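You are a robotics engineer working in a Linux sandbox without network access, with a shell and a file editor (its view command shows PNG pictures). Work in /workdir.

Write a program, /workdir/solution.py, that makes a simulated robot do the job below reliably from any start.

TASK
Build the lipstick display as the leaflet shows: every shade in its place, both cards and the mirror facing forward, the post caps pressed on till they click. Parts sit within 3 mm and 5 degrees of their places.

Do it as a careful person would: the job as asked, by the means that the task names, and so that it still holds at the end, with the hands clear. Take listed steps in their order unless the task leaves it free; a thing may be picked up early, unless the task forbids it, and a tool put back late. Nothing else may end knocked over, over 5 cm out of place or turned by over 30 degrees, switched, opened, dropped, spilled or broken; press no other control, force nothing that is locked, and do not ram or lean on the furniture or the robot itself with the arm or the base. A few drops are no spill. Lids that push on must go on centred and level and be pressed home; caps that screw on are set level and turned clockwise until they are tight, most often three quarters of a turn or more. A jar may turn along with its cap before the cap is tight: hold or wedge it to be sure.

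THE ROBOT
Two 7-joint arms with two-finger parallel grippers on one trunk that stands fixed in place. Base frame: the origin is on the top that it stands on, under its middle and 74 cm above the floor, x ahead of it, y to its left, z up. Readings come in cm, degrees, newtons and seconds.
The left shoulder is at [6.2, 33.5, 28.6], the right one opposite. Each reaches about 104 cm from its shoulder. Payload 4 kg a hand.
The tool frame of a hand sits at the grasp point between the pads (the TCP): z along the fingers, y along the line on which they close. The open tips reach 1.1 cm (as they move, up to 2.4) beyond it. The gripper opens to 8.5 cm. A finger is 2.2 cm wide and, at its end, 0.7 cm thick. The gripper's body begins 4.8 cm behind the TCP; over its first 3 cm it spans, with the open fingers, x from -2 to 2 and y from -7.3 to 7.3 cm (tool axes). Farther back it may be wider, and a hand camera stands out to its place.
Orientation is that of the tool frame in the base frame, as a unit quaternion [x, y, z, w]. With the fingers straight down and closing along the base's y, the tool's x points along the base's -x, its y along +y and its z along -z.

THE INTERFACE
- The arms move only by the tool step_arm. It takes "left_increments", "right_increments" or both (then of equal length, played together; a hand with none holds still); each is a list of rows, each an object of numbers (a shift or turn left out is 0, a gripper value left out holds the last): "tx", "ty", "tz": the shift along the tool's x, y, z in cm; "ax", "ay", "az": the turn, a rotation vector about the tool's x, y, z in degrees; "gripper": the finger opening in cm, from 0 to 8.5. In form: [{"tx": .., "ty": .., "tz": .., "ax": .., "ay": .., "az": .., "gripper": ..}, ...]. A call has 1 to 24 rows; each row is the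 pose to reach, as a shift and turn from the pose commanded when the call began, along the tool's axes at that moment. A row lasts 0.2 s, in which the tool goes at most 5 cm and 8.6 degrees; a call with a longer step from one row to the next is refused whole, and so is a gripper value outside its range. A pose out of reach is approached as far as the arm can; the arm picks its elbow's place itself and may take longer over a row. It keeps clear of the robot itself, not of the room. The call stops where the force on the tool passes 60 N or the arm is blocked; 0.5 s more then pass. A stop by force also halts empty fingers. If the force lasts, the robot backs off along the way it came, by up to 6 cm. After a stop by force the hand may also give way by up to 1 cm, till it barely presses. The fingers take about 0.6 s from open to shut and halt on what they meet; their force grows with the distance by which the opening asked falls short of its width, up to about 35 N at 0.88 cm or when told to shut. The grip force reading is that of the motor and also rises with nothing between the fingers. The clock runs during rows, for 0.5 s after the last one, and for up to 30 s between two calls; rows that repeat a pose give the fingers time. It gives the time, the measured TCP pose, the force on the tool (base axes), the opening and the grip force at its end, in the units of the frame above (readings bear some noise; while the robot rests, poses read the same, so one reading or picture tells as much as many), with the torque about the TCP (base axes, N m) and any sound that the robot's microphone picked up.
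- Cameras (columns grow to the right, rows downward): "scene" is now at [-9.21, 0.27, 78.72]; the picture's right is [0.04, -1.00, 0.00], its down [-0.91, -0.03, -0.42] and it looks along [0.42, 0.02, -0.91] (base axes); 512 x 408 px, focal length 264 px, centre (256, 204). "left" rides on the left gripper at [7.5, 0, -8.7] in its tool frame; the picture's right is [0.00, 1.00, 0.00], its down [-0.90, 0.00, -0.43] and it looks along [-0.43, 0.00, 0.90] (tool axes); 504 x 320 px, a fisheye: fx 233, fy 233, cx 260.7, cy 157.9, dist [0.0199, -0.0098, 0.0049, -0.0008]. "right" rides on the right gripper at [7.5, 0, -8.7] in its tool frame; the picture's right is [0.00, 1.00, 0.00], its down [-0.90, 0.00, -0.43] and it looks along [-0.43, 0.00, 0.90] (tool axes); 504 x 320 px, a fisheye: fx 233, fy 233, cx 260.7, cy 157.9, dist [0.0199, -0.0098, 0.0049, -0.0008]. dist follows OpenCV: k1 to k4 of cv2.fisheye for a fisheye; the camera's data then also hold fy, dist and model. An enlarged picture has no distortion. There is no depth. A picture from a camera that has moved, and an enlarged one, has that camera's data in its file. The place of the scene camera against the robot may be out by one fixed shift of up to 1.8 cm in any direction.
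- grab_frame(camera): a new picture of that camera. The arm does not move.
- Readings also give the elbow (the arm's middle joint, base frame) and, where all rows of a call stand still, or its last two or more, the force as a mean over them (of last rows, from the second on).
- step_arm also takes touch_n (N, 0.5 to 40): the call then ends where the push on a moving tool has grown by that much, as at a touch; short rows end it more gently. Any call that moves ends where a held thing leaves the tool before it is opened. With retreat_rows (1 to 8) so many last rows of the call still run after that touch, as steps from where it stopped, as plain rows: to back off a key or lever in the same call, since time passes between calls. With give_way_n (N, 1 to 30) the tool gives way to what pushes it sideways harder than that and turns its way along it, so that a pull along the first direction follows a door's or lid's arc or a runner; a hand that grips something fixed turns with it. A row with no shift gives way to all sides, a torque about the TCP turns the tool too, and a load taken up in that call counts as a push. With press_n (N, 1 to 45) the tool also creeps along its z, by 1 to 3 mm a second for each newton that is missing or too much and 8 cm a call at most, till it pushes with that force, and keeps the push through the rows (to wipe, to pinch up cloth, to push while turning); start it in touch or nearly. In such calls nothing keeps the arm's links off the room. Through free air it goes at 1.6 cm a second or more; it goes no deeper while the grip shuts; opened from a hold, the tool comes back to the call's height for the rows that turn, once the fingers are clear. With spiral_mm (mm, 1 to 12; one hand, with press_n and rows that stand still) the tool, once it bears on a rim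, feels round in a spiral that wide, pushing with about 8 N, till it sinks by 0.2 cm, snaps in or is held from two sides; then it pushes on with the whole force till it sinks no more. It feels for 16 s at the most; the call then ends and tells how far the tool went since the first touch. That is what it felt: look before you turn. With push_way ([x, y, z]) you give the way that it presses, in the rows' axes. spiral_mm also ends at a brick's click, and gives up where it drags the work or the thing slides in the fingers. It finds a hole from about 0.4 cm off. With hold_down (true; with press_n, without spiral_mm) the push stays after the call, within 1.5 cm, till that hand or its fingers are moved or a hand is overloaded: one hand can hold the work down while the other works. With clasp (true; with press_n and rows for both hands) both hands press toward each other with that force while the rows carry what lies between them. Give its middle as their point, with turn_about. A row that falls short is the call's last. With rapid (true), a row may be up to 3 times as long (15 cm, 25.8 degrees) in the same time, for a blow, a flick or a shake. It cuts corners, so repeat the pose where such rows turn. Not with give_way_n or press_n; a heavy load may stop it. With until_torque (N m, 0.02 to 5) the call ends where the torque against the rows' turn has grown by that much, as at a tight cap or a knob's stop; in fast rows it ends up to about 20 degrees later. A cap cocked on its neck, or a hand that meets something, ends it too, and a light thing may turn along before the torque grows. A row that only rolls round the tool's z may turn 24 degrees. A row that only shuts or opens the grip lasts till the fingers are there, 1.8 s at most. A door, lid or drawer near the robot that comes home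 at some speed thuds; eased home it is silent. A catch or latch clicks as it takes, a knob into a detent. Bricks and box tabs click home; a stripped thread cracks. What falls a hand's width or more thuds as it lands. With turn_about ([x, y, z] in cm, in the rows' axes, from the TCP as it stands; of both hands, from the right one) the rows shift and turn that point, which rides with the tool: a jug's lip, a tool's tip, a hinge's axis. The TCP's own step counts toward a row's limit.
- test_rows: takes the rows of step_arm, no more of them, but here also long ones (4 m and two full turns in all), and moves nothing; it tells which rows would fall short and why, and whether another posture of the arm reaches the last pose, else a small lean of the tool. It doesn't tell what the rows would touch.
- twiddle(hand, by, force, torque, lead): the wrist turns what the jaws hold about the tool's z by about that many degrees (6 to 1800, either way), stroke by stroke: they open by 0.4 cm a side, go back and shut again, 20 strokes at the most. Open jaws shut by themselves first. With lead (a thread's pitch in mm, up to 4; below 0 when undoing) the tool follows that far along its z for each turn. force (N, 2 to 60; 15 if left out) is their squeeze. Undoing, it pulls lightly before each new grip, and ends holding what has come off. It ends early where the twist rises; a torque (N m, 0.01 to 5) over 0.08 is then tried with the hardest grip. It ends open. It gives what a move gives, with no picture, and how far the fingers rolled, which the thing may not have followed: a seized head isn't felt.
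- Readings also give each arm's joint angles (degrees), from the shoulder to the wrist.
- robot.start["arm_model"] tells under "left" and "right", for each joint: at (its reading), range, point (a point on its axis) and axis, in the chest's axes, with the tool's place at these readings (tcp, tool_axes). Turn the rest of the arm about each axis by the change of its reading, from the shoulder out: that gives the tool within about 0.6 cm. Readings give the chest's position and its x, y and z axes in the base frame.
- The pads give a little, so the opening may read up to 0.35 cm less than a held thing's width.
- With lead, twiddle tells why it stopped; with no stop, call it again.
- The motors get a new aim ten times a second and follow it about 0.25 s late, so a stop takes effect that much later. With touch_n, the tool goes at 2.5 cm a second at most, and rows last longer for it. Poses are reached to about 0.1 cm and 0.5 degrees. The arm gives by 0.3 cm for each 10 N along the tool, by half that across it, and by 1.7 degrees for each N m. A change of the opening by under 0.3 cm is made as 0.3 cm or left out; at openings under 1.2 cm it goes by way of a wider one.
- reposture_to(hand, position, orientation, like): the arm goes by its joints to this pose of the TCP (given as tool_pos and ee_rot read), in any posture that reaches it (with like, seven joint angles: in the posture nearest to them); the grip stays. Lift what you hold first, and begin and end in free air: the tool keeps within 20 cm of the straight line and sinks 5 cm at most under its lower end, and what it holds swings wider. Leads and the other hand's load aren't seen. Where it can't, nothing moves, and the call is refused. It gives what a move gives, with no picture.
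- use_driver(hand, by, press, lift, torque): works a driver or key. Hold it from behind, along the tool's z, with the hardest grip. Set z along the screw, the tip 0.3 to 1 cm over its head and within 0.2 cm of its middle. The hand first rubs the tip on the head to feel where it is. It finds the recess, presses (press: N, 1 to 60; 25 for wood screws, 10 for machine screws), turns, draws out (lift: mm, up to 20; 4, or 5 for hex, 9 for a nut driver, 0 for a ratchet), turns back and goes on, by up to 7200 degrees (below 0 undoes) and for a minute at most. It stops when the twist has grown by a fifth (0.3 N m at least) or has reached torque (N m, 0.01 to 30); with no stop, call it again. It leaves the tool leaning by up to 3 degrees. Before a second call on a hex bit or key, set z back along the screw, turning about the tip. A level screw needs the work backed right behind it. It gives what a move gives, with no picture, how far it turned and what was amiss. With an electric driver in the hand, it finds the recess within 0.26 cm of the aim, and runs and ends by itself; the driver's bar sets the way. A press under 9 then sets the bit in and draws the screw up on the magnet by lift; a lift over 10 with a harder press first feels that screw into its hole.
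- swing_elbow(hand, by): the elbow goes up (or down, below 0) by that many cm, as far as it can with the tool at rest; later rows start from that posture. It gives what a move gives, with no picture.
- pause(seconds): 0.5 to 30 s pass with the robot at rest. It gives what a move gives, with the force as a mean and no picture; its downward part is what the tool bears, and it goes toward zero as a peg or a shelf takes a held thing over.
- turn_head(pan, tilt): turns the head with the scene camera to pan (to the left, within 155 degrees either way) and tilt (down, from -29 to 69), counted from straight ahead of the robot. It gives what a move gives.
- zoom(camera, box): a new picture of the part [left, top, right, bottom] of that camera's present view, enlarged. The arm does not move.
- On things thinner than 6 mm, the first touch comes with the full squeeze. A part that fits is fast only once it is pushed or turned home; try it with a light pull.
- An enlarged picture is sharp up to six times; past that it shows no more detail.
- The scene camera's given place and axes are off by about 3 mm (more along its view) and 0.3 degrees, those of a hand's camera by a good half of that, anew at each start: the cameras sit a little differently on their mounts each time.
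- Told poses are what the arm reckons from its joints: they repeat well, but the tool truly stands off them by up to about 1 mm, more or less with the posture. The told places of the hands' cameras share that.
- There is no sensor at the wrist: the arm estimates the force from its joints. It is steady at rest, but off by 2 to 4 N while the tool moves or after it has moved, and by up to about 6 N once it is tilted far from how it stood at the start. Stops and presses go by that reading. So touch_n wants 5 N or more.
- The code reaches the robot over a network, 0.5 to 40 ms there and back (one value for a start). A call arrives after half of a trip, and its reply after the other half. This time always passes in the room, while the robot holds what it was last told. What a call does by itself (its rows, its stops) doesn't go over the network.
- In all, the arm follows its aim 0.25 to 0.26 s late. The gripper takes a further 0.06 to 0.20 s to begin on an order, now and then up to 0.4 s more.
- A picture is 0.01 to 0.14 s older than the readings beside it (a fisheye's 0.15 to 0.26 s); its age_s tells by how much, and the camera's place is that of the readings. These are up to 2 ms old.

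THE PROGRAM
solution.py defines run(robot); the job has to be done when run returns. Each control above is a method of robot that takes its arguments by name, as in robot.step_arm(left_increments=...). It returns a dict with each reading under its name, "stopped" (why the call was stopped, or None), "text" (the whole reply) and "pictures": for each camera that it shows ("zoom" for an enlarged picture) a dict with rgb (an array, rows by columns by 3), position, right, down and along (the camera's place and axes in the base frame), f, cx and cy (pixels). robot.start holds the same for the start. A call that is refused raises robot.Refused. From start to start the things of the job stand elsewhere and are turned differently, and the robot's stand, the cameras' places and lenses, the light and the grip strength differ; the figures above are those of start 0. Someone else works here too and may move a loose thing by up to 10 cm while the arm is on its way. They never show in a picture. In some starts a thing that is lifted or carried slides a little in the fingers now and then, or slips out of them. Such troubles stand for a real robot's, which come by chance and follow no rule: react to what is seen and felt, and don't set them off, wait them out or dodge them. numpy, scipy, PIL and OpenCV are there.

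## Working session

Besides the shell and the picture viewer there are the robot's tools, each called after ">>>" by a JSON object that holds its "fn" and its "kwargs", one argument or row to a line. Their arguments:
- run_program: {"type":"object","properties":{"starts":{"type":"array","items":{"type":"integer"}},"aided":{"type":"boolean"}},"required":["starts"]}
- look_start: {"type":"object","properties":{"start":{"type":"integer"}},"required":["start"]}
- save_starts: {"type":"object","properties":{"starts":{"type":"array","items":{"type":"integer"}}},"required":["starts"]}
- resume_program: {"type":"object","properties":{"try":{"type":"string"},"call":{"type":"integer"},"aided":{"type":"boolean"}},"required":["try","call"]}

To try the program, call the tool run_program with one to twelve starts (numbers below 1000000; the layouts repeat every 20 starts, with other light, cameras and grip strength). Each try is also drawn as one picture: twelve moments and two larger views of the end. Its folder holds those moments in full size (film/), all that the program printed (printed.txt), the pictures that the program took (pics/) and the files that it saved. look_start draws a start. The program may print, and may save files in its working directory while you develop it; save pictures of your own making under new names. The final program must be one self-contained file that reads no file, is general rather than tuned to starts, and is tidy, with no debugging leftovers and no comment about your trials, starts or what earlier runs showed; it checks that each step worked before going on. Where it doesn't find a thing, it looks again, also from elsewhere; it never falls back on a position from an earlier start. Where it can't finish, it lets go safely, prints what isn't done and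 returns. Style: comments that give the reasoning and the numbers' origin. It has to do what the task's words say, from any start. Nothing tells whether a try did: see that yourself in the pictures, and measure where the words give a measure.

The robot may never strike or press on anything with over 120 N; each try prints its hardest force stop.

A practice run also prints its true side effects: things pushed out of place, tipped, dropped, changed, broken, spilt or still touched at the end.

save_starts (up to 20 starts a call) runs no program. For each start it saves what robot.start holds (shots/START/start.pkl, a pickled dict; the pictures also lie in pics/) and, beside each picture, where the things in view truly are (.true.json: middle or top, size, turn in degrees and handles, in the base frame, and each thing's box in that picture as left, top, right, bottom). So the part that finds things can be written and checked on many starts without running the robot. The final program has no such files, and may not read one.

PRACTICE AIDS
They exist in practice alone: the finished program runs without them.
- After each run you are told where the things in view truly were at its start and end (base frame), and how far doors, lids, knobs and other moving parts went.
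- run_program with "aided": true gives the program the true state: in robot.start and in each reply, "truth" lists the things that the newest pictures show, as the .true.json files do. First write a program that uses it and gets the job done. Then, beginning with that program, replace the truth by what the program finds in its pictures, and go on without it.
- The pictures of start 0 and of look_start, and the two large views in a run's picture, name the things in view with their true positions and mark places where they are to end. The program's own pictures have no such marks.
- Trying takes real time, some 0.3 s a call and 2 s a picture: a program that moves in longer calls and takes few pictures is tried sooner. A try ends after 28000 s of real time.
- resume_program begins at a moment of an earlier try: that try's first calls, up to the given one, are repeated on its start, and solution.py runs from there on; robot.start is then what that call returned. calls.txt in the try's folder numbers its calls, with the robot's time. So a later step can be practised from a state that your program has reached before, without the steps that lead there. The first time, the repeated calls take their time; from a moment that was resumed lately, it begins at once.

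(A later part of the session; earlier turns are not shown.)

```bash
cd /workdir && cat src/j_handler.py
```

```text
# ---------------------------------------------------------------------------------------------------------------------
# Taking and placing
# ---------------------------------------------------------------------------------------------------------------------

# The holes leave 0.06 cm a side, about what a picture tells. A foot that lands on the rim is lifted and tried again at
# these offsets along and across the camera's view; along it, a picture tells least.
HOPS = sorted(itertools.product((0, 0.1, -0.1, 0.2, -0.2, 0.3, -0.3), (0, 0.07, -0.07, 0.14, -0.14)),
              key=lambda hop: norm(np.multiply(hop, (0.7, 1))))[:21]
HOVER = 3.5         # the height over its place at which a thing arrives; it may have slid down by up to 2.5 cm


def hovers(thing, hand, opening):
    """The heights over a grasp at which the hand looks at a thing: over all parts, just over this one, round it."""
    tips = lowest(finger_solids(opening), hand)
    over_all, over_it = OVER_PARTS + 0.5 - tips, carry(thing.pose, thing.corners)[:, 2].max() + 1.5 - tips
    return [over_all, over_it, 0] if over_all > over_it + 2.5 else [max(over_all, over_it), 0]


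class Handler(Finder):
    def choose(self, thing, places):
        """A plan whose ways are free and that the robot itself finds within reach, or None. Tight ways come last."""
        cloud = self.cloud(thing)
        for rooms, barred in self.barred.items():
            for _ in range(12):
                if (plan := plan_move(self.arms, thing, thing.pose, places, cloud, barred)) is None:
                    break
                pick, put = thing.pose @ plan.spin @ plan.grasp.hand, plan.place @ plan.grasp.hand
                solids = hand_solids(plan.opening) + placed(thing.solids, inverse(plan.grasp.hand))
                if self.can_go(plan.arm, [pick, put], solids, cloud, rooms):
                    return plan
                barred.append((plan.arm, put if self.can_go(plan.arm, [pick], solids, cloud, rooms) else pick))
        return None

    def look_again(self, arm, thing, reach, twist):
        """Checks that a thing rests where it is thought to, and notes just where."""
        arm.rest()
        view = self.look_at(arm, thing, thing.pose, 1.0)
        found, quality = self.settle(thing, thing.pose, [view], reach, twist)
        if quality < SEEN:
            raise Lost(f"the {thing.name} is not at the place where it should be", thing.pose)
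        thing.pose = found
        return view

    def take(self, thing, plan):
        """Comes down on a thing in stages with a look at each, since it may be moved while the arm is on its way."""
        arm, grasp = plan.arm, plan.spin @ plan.grasp.hand
        rises = hovers(thing, thing.pose @ grasp, plan.opening)
        self.travel(arm, shift(z=rises[0]) @ thing.pose @ grasp, plan.opening)
        for last, rise in zip([None] + rises, rises):
            if last:
                self.move(arm, [shift(z=last) @ thing.pose @ grasp])
                self.move(arm, [shift(z=rise) @ thing.pose @ grasp], step=0.5, touch_n=8)
            reach = 0.3 if last or thing not in self.loose else 0.7
            twist = 1 if thing not in self.loose else 3 if last or thing.period != 90 else 10
            self.look_again(arm, thing, reach, twist)
        self.move(arm, [thing.pose @ grasp])
        arm.squeeze(0)
        arm.rest()
        width, view = arm.width, self.look_at(arm, thing, thing.pose)
        found, quality = self.settle(thing, thing.pose, [view], 0.15, 0)
        if abs(width - plan.grasp.width) > 0.2 or quality < SEEN:
            arm.squeeze(plan.opening)
            raise Lost(f"the fingers closed to {width:.1f} cm, not on the {thing.name}", thing.pose)
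        self.hold = Hold(arm, thing, inverse(view.hand) @ found @ plan.spin, width, [found @ plan.spin])
        thing.pose = None
        self.move(arm, [shift(z=3) @ arm.pose], step=0.6)

    def regard(self):
        """Looks how the held thing sits now, since it can slide down between the pads and swing about them. Tells
        whether it is seen there; a card, edge-on, counts as seen."""
        hold = self.hold
        self.check_hold()
        view, screens = self.look_at(hold.arm, hold.thing, hold.pose), self.screens()
        pads = level(view.hand @ shift(z=finger_reach(hold.width) - 0.9)) @ turn(z=yaw_of(view.hand))
        sits = inverse(pads) @ hold.pose
        solids = placed(hold.thing.solids, sits)
        slide, swing = hold.thing.slack
        reach = (0, 0.1, slide / 12, 0.3, swing / 10, 0.2)
        found, quality = fit(solids, pads, [view], reach, screens)
        for drop in (0, 2)[:1 + (hold.overlap > 2.5)] if slide else ():
            slid, _ = fit(solids, shift(z=-drop) @ pads, [view], (0, 0, slide, 0, swing, 0), screens)
            slid, better = fit(solids, slid, [view], reach, screens)
            if better > quality + 0.02 + 0.08 * drop:       # in doubt it has not moved
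                found, quality = slid, better
        if quality > SEEN:
            hold.grip = inverse(view.hand) @ found @ sits
        return quality > SEEN or hold.thing.flat

    def sight(self, place, depth, holders):
        """The place as this hand's camera sees it from here; each posture has its own error of up to 1 mm."""
        if not holders:
            return place
        hold, frame = self.hold, level(place)
        foot = hold.thing.corners[:, :2].max(0)
        view = hold.arm.look(carry(place, lattice(*np.outer(foot + 4, (1, -1)), [depth])))
        solids = [solid for holder in holders for solid in placed(holder.solids, inverse(frame) @ holder.pose)]
        found, quality = fit(solids, frame, [view], (0.2, 0.2, 0, 0, 0, 0.2 * (foot.max() > 5)),
                             self.screens(*holders) + placed(hold.thing.solids, hold.pose))
        return found @ inverse(frame) @ place if quality > 0.5 else place

    def overhang(self):
        """How far along itself the held card's end is off. That end is the first step in colour along the top edge: it
        measures 4 or more in the smooth picture, and shade on the card stays under 1.3. NaN if it is not seen."""
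        hold, steps = self.hold, np.arange(-1.5, 1.5, 0.02)
        view = self.look_at(hold.arm, hold.thing, hold.pose, 1.5)
        side, (_, end, top) = np.sign(carry(inverse(hold.pose), view.eye)[1]), hold.thing.corners.max(0)
        pixels = view.pixels(carry(hold.pose, lattice([0], side * (end + steps), [top])))
        colours = sample(view.smooth, pixels[None])[0]
        slope = norm(colours[4:] - colours[:-4])
        first = np.argmax(slope > 2)
        return side * steps[first + np.argmax(slope[first:first + 8]) + 2] if slope[first] > 2 else np.nan

    def level_out(self, rim, narrow):
        """Sets a card down beside its slot: that swings it level between the pads and tells its height. On the narrow
        tops of the posts one end may find no hold, which shows as a touch that comes late or not at all."""
        hold, arm, beside = self.hold, self.hold.arm, rim @ shift(x=-0.62)      # midway from groove to post's face
        for height in (HOVER, 1, 1, 1):
            self.move(arm, [hold.hand_at(shift(z=height) @ beside)])
            # It takes up to 8 N at a card's end to swing it; under twice that force the arm gives by 0.5 cm.
            touched = arm.touch(hold.hand_at(shift(z=-1.4 if narrow else -2) @ beside), 0.15, 16)
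            arm.rest()
            self.check_hold()
            late = rim[2, 3] - hold.pose[2, 3]
            if not touched or narrow and late > 0.17:
                break
            hold.grip = inverse(arm.pose) @ shift(z=late) @ hold.pose
            hold.grip = hold.grip @ shift(y=np.nan_to_num(self.overhang()))
            self.move(arm, [shift(z=1) @ arm.pose], step=0.5)
            if narrow and hold.overlap < 1.2:       # held by so little, it would swing in the grooves
                break
            if abs(late) < 0.15:        # a card that has not slid touches within 0.06 cm
                return
        raise Trouble(f"the {hold.thing.name} hangs askew")

    def sink(self, aim, depth):
        """Lowers the held thing from just over the rim till it touches; tells whether that is on the floor."""
        hold, arm, narrow = self.hold, self.hold.arm, depth == GROOVE
        foot = hold.thing.corners[hold.thing.corners[:, 2] < 1]
        entered = depth - (1.5 if narrow else 0.6)
        for height, step, touch in ((entered, 0.1, TOUCH), (-0.6, 0.2, TOUCH), (-0.6, 0.1, 2 * TOUCH)):
            if arm.touch(hold.hand_at(shift(z=height) @ aim), step, touch) or height < 0 or arm.reply["stopped"]:
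                arm.rest()
                self.regard()
                gap = carry(hold.pose, foot)[:, 2].max() - aim[2, 3]
                if gap < 0.45 or gap > depth - 0.3:     # on the floor or on the rim; in between, it merely rubs
                    return gap < 0.45
            if narrow and not abs(self.overhang()) < 0.1:       # it may swing under less force than can be felt
                raise Trouble(f"the {hold.thing.name} has caught with one end")
        return False

    def lower(self, place, depth, holders=()):
        """Brings the held thing down into a hole of this depth; returns where it then stands."""
        hold, arm = self.hold, self.hold.arm
        hold.rests += [place, shift(z=depth) @ place]
        self.travel(arm, hold.hand_at(shift(z=depth + HOVER) @ place))
        self.regard()
        for hop in [(0, 0)] + HOPS:
            if hold.thing.flat:
                self.level_out(shift(z=depth) @ self.sight(place, depth, holders), depth == GROOVE)
            self.move(arm, [hold.hand_at(shift(z=depth + 1) @ place)])
            arm.rest()
            if not self.regard():
                raise Trouble(f"the {hold.thing.name} is not seen between the fingers")
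            seen = self.sight(place, depth, holders)
            aim = shift(*carry(turn(z=yaw_of(arm.pose)), (*hop, 0))) @ seen
            for height in (0.7, 0.4):       # the second move makes up for what the first has missed
                self.move(arm, [hold.hand_at(shift(z=depth + height) @ aim)])
            if self.sink(aim, depth):
                return seen
            self.move(arm, [shift(z=max(place[2, 3] + depth + 2.5 - hold.pose[2, 3], 0.5)) @ arm.pose], step=0.6)
        raise Trouble(f"the {hold.thing.name} does not go in")

    def let_go(self, place, away=(0, 0, 1)):
        """Opens the fingers, draws back and checks that the thing rests at its place."""
        (arm, thing, width), self.hold = (self.hold.arm, self.hold.thing, self.hold.width), None
        thing.pose = place
        arm.squeeze(float(np.clip(width + LET_GO, NARROW, WIDE)))
        if thing is self.mirror and width > 1.2:        # held by its stem, it has its disc right over the fingers
            self.move(arm, [arm.pose @ shift(z=-1.5)], step=0.5)
        self.move(arm, [shift(*np.multiply(away, 7)) @ arm.pose], step=1.0)
        if thing.flat:      # edge-on, a card shows neither its height nor its slope
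            self.go_to_any([shift(*step) @ arm.pose for step in lattice((-7, -9), [0], (1, 4, 7))], round(arm.width, 1))
        return self.look_again(self.working, thing, *(0.7, 4) if lies(place) else (0.25, 1))

    def touch_down(self, place):
        """Lowers the held thing till it touches a flat top."""
        hold, arm = self.hold, self.hold.arm
        hold.rests.append(place)
        self.travel(arm, hold.hand_at(shift(z=HOVER) @ place))
        self.regard()
        self.move(arm, [hold.hand_at(shift(z=1) @ place)])
        if not arm.touch(hold.hand_at(shift(z=-1.5) @ place)):
            self.check_hold()
            raise Trouble(f"the {hold.thing.name} does not touch down")
        return place

    def free_spots(self, thing, stances):
        """Spot by spot, the poses in which the thing has room on the bare table. Spots on the way from the thing to
        where both arms work best come first."""
        def roomy(frame):
            cells = ((carry(frame, thing.skin)[:, :2] - TABLE_LOW) / Chart.CELL).astype(int)
            return all(cv2.pointPolygonTest(self.table, (x, y), True) > 2 for x, y, _ in carry(frame, thing.corners)) \
                and self.bare[tuple(cells.T)].mean() > 0.6 \
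                and clearance(thing.solids, shift(z=1) @ frame, cloud, 3.1) > 3     # room for the open fingers

        cloud, here = self.cloud(thing), (self.hold or thing).pose[:2, 3]
        spots = lattice(range(12, 60, 5), range(-55, 60, 5), [0])[:, :2]
        for x, y in spots[np.argsort(norm(spots - (24, 0)) + 0.7 * norm(spots - here))]:
            if poses := list(filter(roomy, (shift(x, y) @ stance for stance in stances))):
                yield poses

    def stop_over(self, thing, stances, onward):
        """Sets a thing on a free spot in one of the stances, from where it can be brought on to one of the places
        that onward tells for that pose. Tells whether there was such a spot."""
        cloud = self.cloud(thing)
        for poses in itertools.islice(self.free_spots(thing, stances), 30):
            while plan := self.choose(thing, poses):
                if plan_move(self.arms, thing, plan.place, onward(plan.place), cloud, self.barred[ROOMY]):
                    self.take(thing, plan)
                    self.let_go(self.touch_down(plan.place))
                    return True
                poses = [frame for frame in poses if frame is not plan.place]
        return False

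    def put_back(self, thing):
        """Frees the hand: the held thing goes back to where it was taken from, or else onto a free spot, or else
        straight down."""
        home, arm = self.hold.rests[0], self.hold.arm
        in_rack = thing in self.racked and abs(home[2, 3] - RACK_FLOOR) < 0.2 and not lies(home)
        stance = shift(*-carry(home, thing.middle)[:2], -carry(home, thing.skin)[:, 2].min()) @ home
        spots = (poses[0] for poses in self.free_spots(thing, [stance]))
        for place in itertools.chain([home], itertools.islice(spots, 20)):
            try:
                if in_rack and place is home:
                    return self.let_go(self.lower(home, RACK_TOP - RACK_FLOOR))
                return self.let_go(self.touch_down(place))
            except Trouble:
                if not self.hold:
                    raise
        arm.touch(shift(z=-arm.pose[2, 3]) @ arm.pose, 0.3)
        self.let_go(self.hold.pose)


# ---------------------------------------------------------------------------------------------------------------------
# Getting at a thing that has fallen
# ---------------------------------------------------------------------------------------------------------------------

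SCOOP_OPENING = 4.0     # just enough for the upper finger to clear a card while the lower one goes under its edge


def fingertips_on(spots, heading):
    """Poses that put the lowest part of the fingertips on one of the spots, square to a heading; the upright first."""
    tips = lattice((-1.1, 1.1), np.multiply((-1, 1), NARROW / 2 + 0.7), [finger_reach(NARROW)])
    leans = (0, 0), (20, 0), (-20, 0), (0, 20), (0, -20), (40, 0), (-40, 0)
    for (pitch, roll), yaw in itertools.product(leans, QUARTERS):
        hand = fingers_down(heading + yaw, pitch) @ turn(x=roll)
        corners = carry(hand, tips)
        toe = corners[corners[:, 2] < corners[:, 2].min() + 0.05].mean(0)
        yield from (shift(*spot - toe) @ hand for spot in spots)


def scoops(card, frame):
    """Ways to take a card that lies at this frame by its faces. One pad goes under its top edge and tips it up, till
    the fingers can close on it at 45 or 60 degrees. Each way is the card as it is then held, and the hand's poses."""
    def tipped(angle):
        """An edge that is pulled at slides off the slanting pad, so the card's foot is pushed along a little."""
        return shift(*angle / 70 * cross(hinge, UP)) @ level(frame) @ turn(*angle * hinge) @ pose(axes=frame[:3, :3])

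    slope, hinge, height = 90 - tilt_of(frame), unit(cross(frame[:3, 2], UP)), card.size[2]
    closing = np.degrees(np.arcsin((SCOOP_OPENING / 2 - 0.45) / height))        # so much the closing pad tips it
    for angle in np.maximum(np.subtract((45, 60), slope), 0) if slope > -10 else ():
        edges = [carry(tipped(part), height * UP) for part in np.linspace(0, max(angle - closing, 0), 3)]
        for grasp in card.low_grasps:
            hands = [shift(*edge - edges[-1]) @ tipped(angle) @ grasp.hand for edge in edges]
            yield tipped(angle), [hands[0] @ shift(z=-4), *hands]


class Fetcher(Handler):
    def easiest(self, choices, opening, cloud):
        """Of choices that end with a list of poses for the hand, those that an arm can follow, the easiest first."""
        def rate(arm, hands):
            cost = 0
            for hand in hands:
                cost += strain(arm, hand, opening, cloud) if cost < np.inf else 0
            return cost

        rated = [(rate(arm, choice[-1]), arm, choice) for choice in choices for arm in self.arms]
        return [(arm, *choice) for cost, arm, choice in sorted(rated, key=lambda item: item[0]) if cost < np.inf][:8]

    def drags(self, thing, step, floor, cloud):
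        """The ways to draw a lying thing by a level step, each as the hand's poses at its start, end and middle. With
        a floor, the fingertips press only where that bears the thing."""
        skin, axes = carry(thing.pose, thing.skin), np.argsort(-thing.size)
        above = cloud[cloud[:, 2] > (RACK_TOP if floor else skin[:, 2].min()) + 0.3]
        gaps = [clearance(thing.solids, shift(*part[:2], 0.2) @ thing.pose, above) for part in np.linspace(0, step, 7)]
        if min(gaps) <= min(gaps[0], 0.1) - 0.1:        # it would run into something
            return []
        shares = lattice((0, 0.2, -0.2), (0, 0.25, -0.25, 0.42, -0.42) if floor else [0], [0])[:, np.argsort(axes)]
        spots = carry(thing.pose, thing.middle + shares * thing.size)
        spots = [np.r_[near[:, :2].mean(0), near[:, 2].max()]
                 for near in (skin[norm((skin - spot)[:, :2]) < 0.5] for spot in spots) if len(near)]
        spots = [spot for spot in spots if not floor or floor.gaps(np.r_[(spot + step)[:2], 1]) < -0.5]
        return [[[shift(*share * step) @ hand for share in (0, 1, 0.5)]]
                for hand in fingertips_on(spots, bearing_of(thing.pose[:3, axes[0]]))]

    def drag(self, thing, steps, floor=None):
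        """Presses the fingertips on a lying thing and draws it along by the first of the level steps that is free.
        Returns only if no hand can do so."""
        cloud = self.cloud(thing)
        for step in steps:
            for arm, (hand, *_) in self.easiest(self.drags(thing, step, floor, cloud), NARROW, cloud):
                if self.can_go(arm, [shift(z=3) @ hand], hand_solids(NARROW), cloud, ROOMY + TIGHT):
                    self.travel(arm, shift(z=3) @ hand, NARROW)
                    self.look_again(arm, thing, 0.3, 2)
                    self.move(arm, [shift(z=1) @ hand])
                    if arm.touch(shift(z=-1) @ hand):
                        arm.press(TOUCH, step)
                    self.move(arm, [shift(z=3) @ arm.pose], step=0.5)
                    raise Lost(f"the {thing.name} lay out of the fingers' reach and has been drawn aside",
                               shift(*step) @ thing.pose, thing.pose)

    def draw_clear(self, thing):
        """Drags a thing that lies too close to others to where the fingers fit round it."""
        def graspable(step):
            there = shift(*step) @ thing.pose
            return any(strain(arm, there @ spin @ grasp.hand, min(grasp.width + 2, WIDE), cloud) < np.inf
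                       for grasp in thing.low_grasps for spin in thing.spins()[::2] for arm in self.arms)

        cloud = self.cloud(thing)
        steps = sorted((*circle(3, 0), *circle(6, 0), *circle(10, 0)), key=lambda step: norm(step) / 4
                       - clearance(thing.solids, shift(*step[:2], 5) @ thing.pose, cloud, 6))
        self.drag(thing, filter(graspable, steps))

    def scoop(self, card, slot):
        """Takes a fallen card at its top edge, if a hand can."""
        cloud, before = self.cloud(card), card.pose
        for arm, raised, hands in self.easiest(scoops(card, before), SCOOP_OPENING, cloud):
            if self.can_go(arm, hands[:1], hand_solids(SCOOP_OPENING), cloud, ROOMY + TIGHT):
                self.travel(arm, hands[0], SCOOP_OPENING)
                self.look_again(arm, card, 0.3, 2)      # a mere check: one slanting look tells less than three did
                card.pose, card.haunts = None, (before,)
                self.move(arm, hands[1:], step=0.4, touch_n=10)
                arm.squeeze(0)
                if abs(arm.width - card.size[0]) > 0.15:
                    raise Lost(f"the fingers closed to {arm.width:.1f} cm, not on the {card.name}", before)
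                self.hold = Hold(arm, card, inverse(arm.pose) @ raised, arm.width, [slot])
                self.move(arm, [shift(z=3) @ arm.pose], step=0.6)
                return True
        return False

    def draw_to_edge(self, card):
        """Drags a card that lies on the rack till its top edge juts out over the rack's side."""
        cloud, top = self.cloud(card), placed(self.rack.solids, self.rack.pose)[0]
        middle, heading = carry(card.pose, card.middle), turn(z=yaw_of(card.pose))
        flat = heading @ turn(y=90 * np.sign(card.pose[:3, 2] @ heading[:3, 0])) @ shift(*-card.middle)
        along = carry(inverse(self.rack.pose), middle)[1]
        for side, slide in itertools.product((1, -1), (0, 2, -2, 4, -4)):
            # Its middle stays an eighth of its height within the rack's edge.
            goal = carry(self.rack.pose, (side * (top.half[0] - card.size[2] / 8), along + slide, RACK_TOP + 0.15))
            if abs(along + slide) < 9 and self.easiest(scoops(card, shift(*goal) @ flat), SCOOP_OPENING, cloud):
                self.drag(card, [(goal - middle) * (1, 1, 0)], top)

    def right_card(self, card):
        """Gets a fallen card back into its slot in the rack, or one move nearer to that. It would buckle if it were
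        gripped by its edges, so it can only be taken where a finger gets under it."""
        slot = self.rack.pose @ shift(*RACK_PLACES[self.racked.index(card)], RACK_FLOOR)
        if not self.scoop(card, slot):
            if carry(card.pose, card.corners)[:, 2].max() > RACK_TOP:
                self.draw_to_edge(card)
            raise Trouble(f"the {card.name} lies where no finger gets under it")
        if strain(self.hold.arm, self.hold.hand_at(slot), NARROW, self.cloud()) == np.inf:
            slot = slot @ turn(z=180)
        self.let_go(self.lower(slot, RACK_TOP - RACK_FLOOR, [self.rack]))

    def fetch(self, thing, place):
        """Takes a thing so that it can be brought to the place, and returns that as the grasp turns it. If no one
        grasp will do, it is first stood on a free spot; if it lies in a tight place, it is even first laid on one."""
        if thing.flat and tilt_of(thing.pose) > 12:
            self.right_card(thing)
        places, upright = [place @ spin for spin in thing.spins()], [turn(z=yaw) for yaw in range(0, 360, 30)]
        flat = thing.resting([side for side in thing.sides if side[0] == 90], 30)
        stand_up = partial(self.stop_over, thing, upright, lambda _: places)
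        lay_out = partial(self.stop_over, thing, flat, lambda at: [shift(*at[:2, 3]) @ stance for stance in upright])
        # Standing it up first squares a thing and shows its sides, but the mirror's stem is rather thin to stand on.
        plan = None if thing.fallen and thing is not self.mirror else self.choose(thing, places)
        if plan is None and (thing in self.loose or thing.fallen):
            if stand_up() or thing.fallen and lay_out() and stand_up():
                if thing.marks:
                    self.identify(thing, [thing.pose], self.circle_round(thing, thing.pose[:2, 3]))
                plan = self.choose(thing, places)
            elif thing.fallen:
                self.draw_clear(thing)
        if plan is None:
            raise Trouble(f"no arm can bring the {thing.name} to its place")
        self.take(thing, plan)
        return plan.place
```

```bash
cd /workdir && cat src/i_scene.py
```

```text
# ---------------------------------------------------------------------------------------------------------------------
# The robot in its scene: travelling and looking
# ---------------------------------------------------------------------------------------------------------------------

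SURVEY_HEIGHT = 36.0    # the fingers pass 8 cm over the leaflet, the tallest thing on the table
CARRY_STEP = 1.0        # 5 cm/s: a post that is dropped at over 12 cm/s has the energy to topple
SEEN = 0.4              # a thing that is in view shows 0.6 to 0.9 of its edges


def nearest(views, frame):
    """The three views that show a place from nearest."""
    place = frame[:3, 3]
    showing = [view for view in views if view.holds(view.pixels(place))]
    return sorted(showing, key=lambda view: norm(view.eye - place))[:3]


def best_of(fits):
    return max(fits, key=lambda result: result[1])


def level(frame):
    """The upright frame at the same place."""
    return shift(*frame[:3, 3])


def facing_robot(thing, frame):
    """Of the turns that give a standing thing the same shape, the one with its face nearest to the robot."""
    yaw = yaw_of(frame)
    return frame @ turn(z=wrap(yaw, thing.period) - yaw) if thing.period and not lies(frame) else frame


@dataclass
class Hold:
    arm: Arm
    thing: Thing
    grip: np.ndarray        # the thing's pose in the tool frame
    width: float
    rests: list             # where it was taken from, and where else it may come to rest if it slips out

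    @property
    def pose(self):
        return self.arm.pose @ self.grip

    @property
    def overlap(self):
        """How far the fingertips reach down past the thing's top."""
        tips = lowest(finger_solids(round(self.width, 1)), self.arm.pose)
        return carry(self.pose, self.thing.corners)[:, 2].max() - tips

    def hand_at(self, frame):
        return frame @ inverse(self.grip)


class Scene:
    def __init__(self, robot):
        self.arms = [Arm(robot, side) for side in ("left", "right")]
        self.base, self.rack, self.leaflet = base(), rack(), leaflet()
        self.posts, self.mirror = [post(), post()], mirror()
        self.header = card("header card", 21.7, 7.0, 4.0, 2.6, (6, 2, -2, -6))
        self.strip = card("shade strip", 21.6, 3.8, 1.3, 3.25, (9, 5.4, 1.8, -1.8, -5.4, -9))
        self.riser, self.pot, self.caps = riser(), pot(), [cap(), cap()]
        self.glosses = [gloss(shade) for shade in GLOSS_SHADES]
        self.lipsticks = [lipstick(shade) for shade in LIPSTICK_SHADES]
        self.racked = [*self.posts, self.mirror, self.header, self.strip]
        self.loose = [self.riser, *self.glosses, *self.lipsticks, self.pot, *self.caps]
        self.body = robot_body(self.arms)
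        self.things = [self.body, self.base, self.rack, self.leaflet, *self.racked, *self.loose]
        self.working = None     # the arm that is not parked
        self.hold = None
        self.done = set()       # the parts that are in their places
        self.first_views = []   # those of the survey
        self.bare = None        # how much each cell of the table looked bare in the survey
        self.table = None       # an outline that is known to lie on the table
        self.barred = {ROOMY: [], TIGHT: []}        # arms with poses that they have turned out not to reach

    def cloud(self, *without):
        return cloud_of(thing for thing in self.things if thing not in without)

    def screens(self, *without):
        return [solid for thing in self.things if thing.pose is not None and thing not in without
                for solid in placed(thing.solids, thing.pose)]

    def engage(self, arm):
        """Only one arm is over the table at a time."""
        if self.working not in (None, arm):
            self.park(self.working)
        self.working = arm

    def can_go(self, arm, stops, solids, cloud, rooms=ROOMY):
        """Whether roomy ways lead from stop to stop, and the robot itself finds them within reach."""
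        route = [arm.pose]
        for stop in stops:
            way = next(ways(arm, route[-1], stop, solids, cloud, rooms), None)
            if way is None:
                return False
            route += way + [stop]
        self.engage(arm)
        return arm.reaches(route[1:])

    def move(self, arm, way, **options):
        """A move through free air: nothing may stop it."""
        stopped = arm.follow(way, **options)
        self.check_hold()
        if stopped:
            raise Trouble(f"the {arm.side} arm was stopped: {stopped}")

    def check_hold(self):
        """The opening of a good hold stays the same within 0.1 cm."""
        if (hold := self.hold) and hold.arm.width < hold.width - 0.15:
            hold.arm.rest(1)        # the fingers may still be closing
            if hold.arm.width > 0.15:
                hold.width = hold.arm.width
                raise Trouble(f"the {hold.thing.name} has shifted in the fingers")
            self.hold = None
            below = [frame for frame in hold.rests if norm((frame - hold.pose)[:2, 3]) < 3]
            raise Lost(f"the {hold.thing.name} has slipped out of the fingers",
                       *below or [shift(z=-hold.pose[2, 3]) @ hold.pose])

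    def travel(self, arm, goal, opening=None):
        """Goes up, across and down to the goal, on a way that the robot has found within reach beforehand."""
        self.engage(arm)
        load = placed(self.hold.thing.solids, self.hold.grip) if self.hold else []
        solids = moving_hand_solids(arm.width, arm.width if opening is None else opening) + load
        choices = itertools.islice(ways(arm, arm.pose, goal, solids, self.cloud(), ROOMY + TIGHT, bool(load)), 12)
        way = next((way for way in choices if arm.reaches(way + [goal])), None)
        for barred in self.barred.values():     # till it has arrived
            barred.append((arm, goal))
        if way is None:
            raise Trouble(f"the {arm.side} arm finds no free way")
        self.move(arm, way[:1])
        self.move(arm, way[1:], step=CARRY_STEP if self.hold else 4.0, grip=opening)
        arm.raise_elbow()
        self.move(arm, [way[-1], goal], step=2.5)
        for barred in self.barred.values():
            barred.pop()
        arm.rest()

    def go_to_any(self, hands, opening):
        """Brings a hand to the one of these poses that is easiest to get to; tells whether there was one."""
        cloud = self.cloud()
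        choices = [(strain(arm, hand, opening, cloud) + 3 * (arm is not self.working)
                    + norm(turn_of(inverse(arm.pose) @ hand)) / 180, arm, hand) for arm in self.arms for hand in hands]
        for cost, arm, hand in sorted(choices, key=lambda choice: choice[0])[:6]:
            if cost < 8 and self.can_go(arm, [hand], hand_solids(opening), cloud):
                self.travel(arm, hand, opening)
                return True
        return False

    def park(self, arm):
        """Out to the side, so far that the elbow leans away from the other arm."""
        self.travel(arm, shift(4, 72 * arm.sign, SURVEY_HEIGHT) @ fingers_down(-90 * arm.sign), WIDE)
        self.working = None

    def sweep(self, arm):
        """Views of this arm's half of the table."""
        self.travel(arm, shift(2, 57 * arm.sign, SURVEY_HEIGHT) @ fingers_down(-90 * arm.sign), WIDE)
        views = arm.look_round()
        for x, y in ((28, 60), (28, 44), (28, 28), (28, 12), (28, -4), (10, 12)):
            self.travel(arm, shift(x, y * arm.sign, SURVEY_HEIGHT) @ fingers_down(90 * arm.sign), WIDE)
            views += arm.look_round()
        return views

    def survey(self):
        """Finds base, rack and leaflet, checks the cameras on the base, and then finds the loose parts."""
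        for arm in self.arms:
            self.move(arm, [shift(z=SURVEY_HEIGHT - arm.pose[2, 3]) @ arm.pose])
        self.park(self.arms[1])
        views = {arm: self.sweep(arm) for arm in self.arms}
        chart = Chart(sum(views.values(), []))
        for thing, reach in ((self.base, 6), (self.rack, 6), (self.leaflet, 30)):
            score, thing.pose = chart.search(thing.patches, [turn(z=yaw) for yaw in range(-reach, reach + 1, 2)])[0]
            if score < 0.4:
                raise Trouble(f"the {thing.name} is not to be seen")
        self.fill_rack()
        for arm in self.arms[::-1]:
            arm.obstacles = placed(self.leaflet.solids, self.leaflet.pose)
            self.calibrate(arm, views[arm], arm is self.arms[-1])
        self.first_views = views = sum(views.values(), [])
        self.rack.pose, _ = fit(self.rack.solids[:1], self.rack.pose, views, (0.8, 0.8, 0, 0, 0, 3))
        self.fill_rack()
        chart = Chart(views)
        for thing in self.loose:
            guesses = chart.search(thing.patches, thing.stances(), self.taken(thing), 3)
            found, quality = self.likeliest(thing, guesses, views)
            thing.pose = facing_robot(thing, found) if quality > SEEN else None
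        self.bare = chart.layer("bare", 0)
        # The floor may have the table's colour, but whatever lies between the things' feet is table.
        feet = self.cloud()
        self.table = cv2.convexHull(feet[feet[:, 2] < 1, :2].astype(np.float32))

    def fill_rack(self):
        for thing, place in zip(self.racked, RACK_PLACES):
            thing.pose = self.rack.pose @ shift(*place, RACK_FLOOR)

    def calibrate(self, arm, survey, first):
        """Finds how the camera sits on the hand, from views of the base with the hand turned all ways."""
        views, solids, cloud = [], self.base.solids, self.cloud()
        self.engage(arm)
        for yaw, height in itertools.product(QUARTERS, (20, 32)):
            hand = self.base.pose @ shift(z=height) @ fingers_down(yaw) @ shift(x=height / 5 - 6)
            if strain(arm, hand, WIDE, cloud) < 4 and clearance(hand_solids(WIDE), hand, cloud, 2.5) > 2.2 \
                    and self.can_go(arm, [hand], hand_solids(WIDE), cloud, ROOMY + TIGHT):
                self.travel(arm, hand, WIDE)
                views.append(arm.look(carry(self.base.pose, lattice((-8.5, 8.5), (-14, 14), [BASE_TOP]))))
        views += [view for view in survey if view.holds(view.pixels(self.base.pose[:3, 3]), -100)]
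        seen = []
        for view in views:
            own, _ = fit(solids, self.base.pose, [view], (0.9, 0.9, 0, 0, 0, 1.5))
            own, quality = fit(solids, own, [view], (0.2, 0.2, 0.5, 0.3, 0.3, 0.3))
            if quality > 0.45:
                seen.append(Edges(view, solids, own, 0.2))
                seen[-1].match(own, 0.03)
        if len(seen) < 4:
            raise Trouble("the base is not seen well enough to check the cameras")
        start = self.base.pose

        def misses(x):
            frame = moved(start, (*x[:2], 0, 0, 0, x[2]))
            return np.concatenate([edges.misses(frame, moved(edges.view.camera, x[3:])) for edges in seen])

        x = least_squares(misses, np.zeros(9), loss="soft_l1", f_scale=0.015).x
        found = moved(start, (*x[:2], 0, 0, 0, x[2]))
        if first:
            self.base.pose = found
        arm.offset = self.base.pose[:3, 3] - found[:3, 3]
        arm.mount = moved(arm.mount, x[3:])
        for view in survey:
            view.camera = shift(*arm.offset) @ moved(view.camera, x[3:])

    def taken(self, thing):
        """Where this thing cannot stand on the table, as something else is there. The other parts are grown by its
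        half width: seen aslant, the pot's dark mouth falls just beside the pot, and would pass for a cap there."""
        others = [other for other in self.loose + self.racked if other is not thing and other.pose is not None]
        return [solid for other in others for solid in placed(other.solids[:1], other.pose, min(thing.size) / 2)] + \
            placed([box(18, 33, -1, 30)], self.base.pose) + placed([box(11, 25, -1, 30)], self.rack.pose) + \
            placed([box(16, 42, -1, 30, x=8)], self.leaflet.pose) + \
            [drum(9, -1, 30, *arm.shoulder[:2]) for arm in self.arms] + [drum(9, -1, 30), box(18, 5, -1, 30, x=-2)]

    def settle(self, thing, guess, views, reach, twist, lift=0):
        """The pose of a resting thing, which can only be off by a shift and a turn about the vertical. With a lift it
        may also be higher, and aslant if it lies."""
        way = guess[:3, np.argmax(thing.size)]
        frame = level(guess @ shift(*thing.middle)) @ turn(z=bearing_of(way) if abs(way[2]) < 0.9 else 0)
        twist = 0 if thing.period == 0 and abs(guess[2, 2]) > 0.99 else twist
        slants = lift * np.array([20 * thing.flat, 10 * (abs(way[2]) < 0.9)])
        found, quality = fit(placed(thing.solids, inverse(frame) @ guess), frame, views,
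                             (reach, reach, lift, *slants, twist), self.screens(thing))
        return found @ inverse(frame) @ guess, quality

    def likeliest(self, thing, guesses, views):
        """Of guesses scored by colour, the one that its edges bear out best, and the share of them that is found."""
        best = 0.0, None, 0.0
        for score, guess in sorted(guesses, key=lambda guess: -guess[0]):
            if score > max(best[0], 0.15):
                found, quality = self.settle(thing, guess, nearest(views, guess), 0.6, 15 if thing.period == 90 else 6)
                best = max(best, (score * quality, found, quality), key=lambda result: result[0])
        return best[1:]

    def look_at(self, arm, thing, frame, margin=0.6):
        return arm.look(carry(frame, thing.corners + margin * np.sign(thing.corners - thing.middle)))


# ---------------------------------------------------------------------------------------------------------------------
# Finding a thing again that has been moved or has fallen
# ---------------------------------------------------------------------------------------------------------------------

SURE = 0.5          # the share of edges from which on a thing is believed to be where nothing else vouches for it


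def propped(thing, stance):
    """The stance on the table and on base or rack; a thing that lies may also have one end up on something."""
    way = stance[:3, np.argmax(thing.size)]
    frames = [stance, shift(z=(BASE_TOP + RACK_TOP) / 2) @ stance]
    for pitch in (10, -10, 22, -22, 36, -36) if abs(way[2]) < 0.5 and thing.size.max() > 5 else ():
        frame = turn(*pitch * cross(way, UP)) @ stance
        frames.append(shift(*-carry(frame, thing.middle)[:2], -carry(frame, thing.skin)[:, 2].min()) @ frame)
    return frames


class Finder(Scene):
    def circle_round(self, thing, spot):
        """Close views of a spot from three sides, slanting by about 20 degrees so that they tell heights."""
        views, reach = [], thing.size.max() / 2 + 4
        for side in (0, 120, 240):
            cameras = [shift(*spot, 27) @ turn(z=side + aside) @ shift(x=-12) for aside in (0, 30, -30)]
            if self.go_to_any([camera @ fingers_down(yaw) @ shift(x=-CAMERA_MOUNT[0, 3])
                               for camera in cameras for yaw in (0, 40, -40, 80, -80)], WIDE):
                views.append(self.working.look(circle(reach, 1, *spot)))
        return views

    def parts_in_view(self, thing, margin):
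        """The solids of the robot and of the other parts, grown by a margin for their shadows."""
        return [solid for other in (self.body, *self.racked, *self.loose)
                if other is not thing and other.pose is not None for solid in placed(other.solids, other.pose, margin)]

    def agreement(self, thing, frame, views):
        return agreement(thing, frame, views, [placed(top.solids, top.pose)[0] for top in (self.base, self.rack)])

    def as_printed(self, thing, frame, views):
        """Of the four poses that give a card the same shape, the one that its print agrees with. A blank back leaves
        two of them; a card more likely tips over than spins round, so in doubt its ends stay where they were."""
        if not thing.flat:
            return frame
        twins = [frame @ thing.flipped(*axis) for axis in ((0, 0, 0), (0, 1, 0), (1, 0, 0), (0, 0, 1))]
        return twins[np.argmax(np.multiply([self.agreement(thing, twin, views) for twin in twins], (1.1, 1.08, 1, 1)))]

    def guesses(self, thing, spot, views):
        """The likeliest ways in which a thing may rest near a spot."""
        step = min(45 / thing.size.max(), 15)       # its ends move by 0.4 cm from one turn to the next
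        stances = [frame for stance in thing.resting([(0, 0), *thing.sides], step) for frame in propped(thing, stance)]
        found = scan(thing.solids, stances, views, spot, self.parts_in_view(thing, 0.1))
        found.sort(key=lambda guess: -guess[0])
        middles = [carry(frame, thing.middle) for _, frame in found]
        free = np.min([solid.gaps(middles) for solid in self.screens(thing) if solid.half.all()], axis=0) > 0.1
        found = list(itertools.compress(found, free))[:60]
        found = [(score, self.as_printed(thing, frame, views)) for score, frame in found]
        found.sort(key=lambda guess: -max(guess[0], 0) * self.agreement(thing, guess[1], views))
        return [frame for _, frame in found[:10]]

    def evidence(self, thing, frame, views):
        """How many edges speak for a pose: the thing's own that show, and those of base and rack that it would hide
        and that do not show."""
        screens, fixed = self.screens(thing), self.screens(*self.racked, *self.loose, self.body, self.leaflet)
        hidden = support(fixed, np.eye(4), views, screens) - \
            support(fixed, np.eye(4), views, screens + placed(thing.solids, frame))
        return max(support([*thing.solids, *thing.marks], frame, views, screens) - hidden, 0)

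    def identify(self, thing, frames, views):
        """Takes the pose near one of the frames that the views bear out; tells whether there is one."""
        def best(frames):
            fits = [self.settle(thing, frame, views, 0.5, 6, 0.6) for frame in frames]
            fits = [(self.as_printed(thing, frame, views), quality) for frame, quality in fits]
            return max(fits, key=lambda fit: self.agreement(thing, fit[0], views) * self.evidence(thing, fit[0], views))

        if len(views) < 2 or not len(frames):
            return False
        found, quality = best(frames)
        flips = [thing.flipped(0, flip, 0) for flip in (0, 1)[:1 + lies(found)]]
        twins = [found @ flip @ turn(z=roll) for flip in flips for roll in QUARTERS] if thing.marks else [found]
        found, quality = best(twins)
        if quality > SURE and self.agreement(thing, found, views) > 0.24:
            thing.pose = found if thing.marks else facing_robot(thing, found)
            return True
        return False

    def spots_to_search(self, thing):
        """A lost thing's first haunt, then wherever the table has changed, then wherever the thing's colours show."""
        yield from (carry(frame, thing.middle)[:2] for frame in thing.haunts[:1])
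        chart = Chart([view for arm in self.arms for view in self.sweep(arm)])
        self.check_neighbours(chart.views)
        emptied = [solid for other, place in zip(self.racked, RACK_PLACES)
                   for solid in placed(other.solids, self.rack.pose @ shift(*place, RACK_FLOOR), 0.2)]
        yield from chart.changes(self.first_views, self.parts_in_view(thing, 0.8) + emptied)[:5]
        if thing.patches:
            yield from (frame[:2, 3] for _, frame in chart.search(thing.patches, thing.stances(), self.taken(thing), 3))

    def find(self, thing):
        """Looks closely at one spot after the other, till the lost thing is seen at one."""
        for spot in self.spots_to_search(thing):
            views = self.circle_round(thing, spot)
            haunts = [frame for frame in thing.haunts if norm(carry(frame, thing.middle)[:2] - spot) < 4]
            if self.identify(thing, haunts + self.guesses(thing, spot, views), views):
                return self.check_neighbours(views)
        raise Trouble(f"the {thing.name} is nowhere to be seen")

    def check_neighbours(self, views):
        """A thing that falls may knock over others; those that the views miss at their places count as lost."""
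        for thing in self.loose:
            if thing.pose is not None and thing not in self.done and len(near := nearest(views, thing.pose)) > 1:
                if 0 < self.settle(thing, thing.pose, near, 0.5, 3)[1] < SEEN:      # 0 if it is hidden
                    thing.pose, thing.haunts = None, (thing.pose,)
```

```bash
cd /workdir && cat src/a_head.py src/c_arm.py
```

```text
"""Builds the lipstick display in the order of its leaflet.

The hand cameras survey the table and find each part by its colours and edges. One arm at a time then takes a part,
looks how it sits in the fingers and where its hole is, and lowers it by touch. A part that has been moved or has
slipped out is searched for and, if it has fallen over, stood up again.

Lengths are in cm, angles in degrees, forces in newtons; places are in the robot's base frame unless said otherwise.
"""
import itertools
from contextlib import suppress
from dataclasses import dataclass
from functools import cached_property, lru_cache, partial

import cv2
import numpy as np
from scipy.optimize import least_squares, linear_sum_assignment
from scipy.spatial.transform import Rotation

UP = np.array([0.0, 0.0, 1.0])


class Trouble(Exception):
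    """A step did not work; the text says what was seen or felt."""


class Lost(Trouble):
    """A thing is not where it should be; the haunts are poses at or near which it may have come to rest."""

    def __init__(self, text, *haunts):
        super().__init__(text)
        self.haunts = haunts


# ---------------------------------------------------------------------------------------------------------------------
# Poses, as 4 x 4 matrices
# ---------------------------------------------------------------------------------------------------------------------

def pose(place=(0, 0, 0), axes=None):
    result = np.eye(4)
    result[:3, 3] = place
    if axes is not None:
        result[:3, :3] = axes
    return result


def shift(x=0.0, y=0.0, z=0.0):
    return pose((x, y, z))


def turn(x=0.0, y=0.0, z=0.0):
    """The turn by the rotation vector (x, y, z)."""
    return pose(axes=cv2.Rodrigues(np.radians([float(x), float(y), float(z)]))[0])


def turn_of(frame):
    return Rotation.from_matrix(frame[:3, :3]).as_rotvec(degrees=True)


def inverse(frame):
    return pose(-frame[:3, :3].T @ frame[:3, 3], frame[:3, :3].T)


def carry(frame, points):
    return np.asarray(points, float) @ frame[:3, :3].T + frame[:3, 3]


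def yaw_of(frame):
    """The heading of a frame, told by its y axis: that one stays level when a hand pitches."""
    return np.degrees(np.arctan2(-frame[0, 1], frame[1, 1]))


def bearing_of(way):
    return np.degrees(np.arctan2(way[1], way[0]))


def tilt_of(frame):
    return np.degrees(np.arccos(np.clip(frame[2, 2], -1, 1)))


def wrap(angle, period=360.0):
    return (angle + period / 2) % period - period / 2


def norm(vectors):
    return np.sqrt(np.einsum("...i,...i", vectors, vectors))


def cross(a, b):
    """For two single vectors, this is ten times as quick as numpy's."""
    return np.array([a[1] * b[2] - a[2] * b[1], a[2] * b[0] - a[0] * b[2], a[0] * b[1] - a[1] * b[0]])


def unit(vectors):
    return vectors / np.maximum(norm(vectors), 1e-9)[..., None]


def fingers_down(yaw=0.0, pitch=0.0):
    """A hand's turn. At yaw 0 its camera is on the robot's side; with pitch above 0 it leans to its camera's side."""
    return turn(z=yaw) @ turn(y=180 - pitch)


def rows_apart(start, end, step=4.0):
    """How many rows of step cm and 8 degrees lie between two poses; the robot takes up to 5 cm and 8.6 degrees."""
    return max(norm(end[:3, 3] - start[:3, 3]) / step, norm(turn_of(inverse(start) @ end)) / 8)


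def between(start, end, share):
    """The pose that lies this share of the straight way from start to end."""
    result = start @ turn(*turn_of(inverse(start) @ end) * share)
    result[:3, 3] = start[:3, 3] + (end[:3, 3] - start[:3, 3]) * share
    return result


# ---------------------------------------------------------------------------------------------------------------------
# An arm
# ---------------------------------------------------------------------------------------------------------------------

WIDE = 8.5      # the gripper's widest opening
NARROW = 1.3    # to an opening under 1.2 cm the fingers go by way of a wider one
TOUCH = 6       # the force reading wanders by up to 4 N
ROW_KEYS = ("tx", "ty", "tz", "ax", "ay", "az")
ROWS_A_CALL = 24
MISHAPS = ("out of reach", "leant on something")        # a reply may tell of these though the call was not stopped
# Link lengths, from the joint axes in arm_model.
UPPER_ARM, FOREARM, WRIST_TO_TCP = 42.08, 31.43, 30.95
REACH = UPPER_ARM + FOREARM - 3.5       # nearer to straight, the elbow has to move fast
FOLDED = 24.3                           # from shoulder to wrist at the elbow's limit of 145 degrees


def wrist_of(hand):
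    return hand[:3, 3] - WRIST_TO_TCP * hand[:3, 2]


class Arm:
    """Moves one hand by poses in the base frame and takes its pictures."""

    def __init__(self, robot, side):
        self.robot, self.side = robot, side
        self.lens = robot.start["pictures"][side]
        model = robot.start["arm_model"][side]
        self.shoulder = np.array(robot.start["chest position"]) + (*model["point"][0][:2], model["point"][1][2])
        self.sign = 1 if side == "left" else -1
        self.mount = CAMERA_MOUNT       # where the camera truly sits; calibrate() finds it
        self.offset = np.zeros(3)       # from the places that this arm tells to the frame that both arms share
        self.bias = np.zeros(3)         # from the told TCP to the TCP that the told camera place stands for
        self.clicks = 0                 # how many clicks were heard while it moved
        self.obstacles = []             # solids so tall that the forearm may meet them
        self.note(robot.start)
        self.aim = self.pose            # the commanded pose: rows run along its axes

    def note(self, reply):
        self.reply = reply
        self.clicks += reply["text"].count("snap")
        self.told = pose(self.reading("tool_pos"), Rotation.from_quat(self.reading("ee_rot")).as_matrix())
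        return reply

    def reading(self, name):
        return np.array(self.reply[f"{self.side}_{name}"], float)

    @property
    def pose(self):
        return shift(*self.offset + self.bias) @ self.told

    @property
    def width(self):
        return float(self.reading("grip_width"))

    def call(self, name, **arguments):
        try:
            return getattr(self.robot, name)(**arguments)
        except self.robot.Refused as refusal:
            raise Trouble(f"{name} was refused: {refusal}") from None

    def rest(self, seconds=0.5):
        return self.note(self.call("pause", seconds=seconds))

    def rows(self, poses, start, grip=None):
        """Rows that take the hand from start through the poses. They count from the commanded pose, so the small gap
        between that and the measured pose is made up for."""
        result, turned = [], np.zeros(3)
        for goal in poses:
            short = turn_of(inverse(start) @ goal)      # past half a turn, the long way round is the one that is meant
            turned = min((short + laps * 360 * unit(short) for laps in (0, -1, 1)), key=lambda way: norm(way - turned))
            numbers = np.r_[self.aim[:3, :3].T @ (goal[:3, 3] - start[:3, 3]), turned]
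            result.append(dict(zip(ROW_KEYS, map(float, numbers)), **({} if grip is None else {"gripper": grip})))
        return result

    def follow(self, way, step=4.0, grip=None, **options):
        """Runs straight from pose to pose in rows of at most step cm; returns why it ended early, or None."""
        start, poses = self.pose, []
        for last, goal in zip([start] + list(way), way):
            count = max(int(np.ceil(rows_apart(last, goal, step) - 1e-6)), 1)
            poses += [between(last, goal, (i + 1) / count) for i in range(count)]
        for first in range(0, len(poses), ROWS_A_CALL):
            batch = poses[first:first + ROWS_A_CALL]
            rows = self.rows(batch, start, grip)
            self.note(self.call("step_arm", **{f"{self.side}_increments": rows}, **options))
            self.aim = self.aim @ inverse(start) @ batch[-1]
            if norm(turn_of(inverse(self.aim) @ self.pose)) > 1.0:      # twice what the arm's accuracy explains
                self.aim = self.pose
            if reason := next((words for words in MISHAPS if words in self.reply["text"]), self.reply["stopped"]):
                return reason
            start = batch[-1]
        return None

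    def touch(self, goal, step=0.1, force=TOUCH):
        """Goes toward the goal till it meets something; tells whether it did. The force counts from the beginning of a
        call, so the whole way has to fit into one."""
        step = max(step, norm((goal - self.pose)[:3, 3]) / ROWS_A_CALL)
        return "force" in (self.follow([goal], step=step, touch_n=force) or "")

    def squeeze(self, opening):
        self.follow([self.pose], grip=opening)

    def press(self, force, step=(0, 0, 0)):
        """Pushes straight down with this force for 1.6 s or more, while it shifts by the step at 1 cm/s."""
        way = [shift(*np.multiply(step, (i + 1) / 8)) @ self.pose for i in range(8)]
        self.follow(way, step=0.2, press_n=force, push_way=(-UP @ self.aim[:3, :3]).tolist())

    def reaches(self, way):
        """Whether the robot says that the hand can pass through these poses from where it stands."""
        way = [self.pose] + list(way)
        while len(way) > ROWS_A_CALL + 1:       # the poses that lie closest together are left out first
            del way[1 + np.argmin([rows_apart(*pair) for pair in zip(way, way[2:])])]
        try:
            answer = self.call("test_rows", **{f"{self.side}_increments": self.rows(way[1:], way[0])})
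        except Trouble:     # too many turns in all
            return False
        return "fall short" not in answer["text"]

    def raise_elbow(self):
        """With the upper arm upright, the first and third joint share an axis and drift apart in a swing. Past a
        quarter turn that would flip the shoulder, so it is undone early, which hardly moves the hand."""
        self.note(self.call("swing_elbow", hand=self.side, by=10))
        joints, hand = self.reading("joint angles"), self.pose
        if abs(joints[2]) > 30:
            if abs(joints[2]) > 90:     # to flip back, the hand swings wide
                self.follow([shift(z=np.clip(self.headroom(hand), 0, 25)) @ hand], step=2.5)
            first = -self.sign * bearing_of(wrist_of(hand) - self.shoulder)
            like = first, joints[1] * np.cos(np.radians(joints[2])), 0, joints[3], 0, joints[5], joints[6]
            with suppress(Trouble):     # a mere precaution: if the robot finds no way, it waits till the next stop
                self.note(self.call("reposture_to", hand=self.side, position=self.reading("tool_pos").tolist(),
                                    orientation=self.reading("ee_rot").tolist(), like=list(map(float, like))))
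                self.aim = self.pose

    def headroom(self, hand):
        """How far the hand can rise from this pose before the arm is nearly straight."""
        to_wrist = wrist_of(hand) - self.shoulder
        return np.sqrt(max((REACH - 0.5) ** 2 - norm(to_wrist[:2]) ** 2, 0)) - to_wrist[2]

    def wrist_turn(self, hand):
        """How far the last joint stands from the middle of its range with the elbow up; None if out of reach."""
        to_wrist = wrist_of(hand) - self.shoulder
        reach = norm(to_wrist)
        # The first joint ends 5 degrees short of straight back, so the wrist has to keep 12 degrees from there.
        if not FOLDED + 0.5 < reach < REACH or norm(to_wrist[:2]) < 10 or abs(bearing_of(to_wrist)) > 168:
            return None
        along, aside = unit(to_wrist), unit(cross(UP, to_wrist))
        cosine = (UPPER_ARM ** 2 + reach ** 2 - FOREARM ** 2) / (2 * UPPER_ARM * reach)
        forearm = unit(to_wrist - UPPER_ARM * (cosine * along + np.sqrt(1 - cosine ** 2) * cross(along, aside)))
        hinge = cross(forearm, hand[:3, 2])
        # A wrist that is nearly straight has to spin for a small lean, and it bends by 117 degrees at the most.
        if hinge @ aside < 0.15 or forearm @ hand[:3, 2] < np.cos(np.radians(110)):
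            return None
        axis = wrist_of(hand) - np.outer(np.linspace(0, FOREARM, 8), forearm)
        if any(solid.gaps(axis).min() < 7 for solid in self.obstacles):     # the forearm's radius is 4.5 cm
            return None
        return np.degrees(np.arctan2(hinge @ hand[:3, 0], -hinge @ hand[:3, 1]))

    def swing(self, start, goal):
        """Poses that lead round the shoulder from start to goal and keep the first and last joint in range."""
        def polar(hand, wrist_turn):
            place, first_joint = hand[:3, 3] - self.shoulder, bearing_of(wrist_of(hand) - self.shoulder)
            bearing, yaw = first_joint, first_joint + 180 + wrist_turn
            bearing, yaw = bearing + wrap(bearing_of(place) - bearing), yaw + wrap(yaw_of(hand) - yaw)
            return np.r_[bearing, norm(place[:2]), hand[2, 3], yaw, turn_of(inverse(fingers_down(yaw)) @ hand)]

        here = norm(start[:2, 3] - self.pose[:2, 3]) < 1 and norm(turn_of(inverse(start) @ self.pose)) < 5
        first = polar(start, -self.sign * self.reading("joint angles")[6] if here else self.wrist_turn(start) or 0)
        change = polar(goal, self.wrist_turn(goal) or 0) - first
        length = norm([np.radians(change[0]) * (first[1] + max(change[1], 0)), change[1], change[2]])
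        count = int(max(length / 3.8, norm(change[3:]) / 7.5)) + 1      # each step is just short of a full row
        return [shift(*self.shoulder[:2]) @ turn(z=bearing) @ shift(radius, 0, z) @ fingers_down(yaw - bearing)
                @ turn(*lean)
                for bearing, radius, z, yaw, *lean in first + np.outer(np.arange(1, count + 1) / count, change)]

    def look(self, points):
        """An enlarged picture that holds the points, as far as the camera sees them."""
        pixels = fisheye_pixels(self.lens, carry(inverse(self.pose @ self.mount), points))
        low, high = pixels.min(0), pixels.max(0)
        return self.zoom(*low, *high)

    def look_round(self):
        """Two enlarged pictures that together show what lies under and beside the camera."""
        return [self.zoom(80, 2, 272, 192), self.zoom(249, 2, 441, 192)]

    def zoom(self, *box):
        size = np.array(self.lens["rgb"].shape[1::-1])
        low, high = np.clip(box[:2], 0, size), np.clip(box[2:], 0, size)
        half = np.maximum(high - low, size[0] / 6) / 2      # more than six times shows no more detail
        middle = np.clip((low + high) / 2, half, size - half)
        box = [int(round(edge)) for edge in (*middle - half, *middle + half)]
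        picture = self.call("zoom", camera=self.side, box=box)["pictures"]["zoom"]
        # The camera's data have more digits than the tool's reading, so the hand's pose is taken from them.
        told = camera_pose(picture) @ inverse(CAMERA_MOUNT)
        self.bias = told[:3, 3] - self.told[:3, 3]
        self.told[:3, :3] = told[:3, :3]
        return View(picture, self.pose @ self.mount, self.pose, self.width)
```

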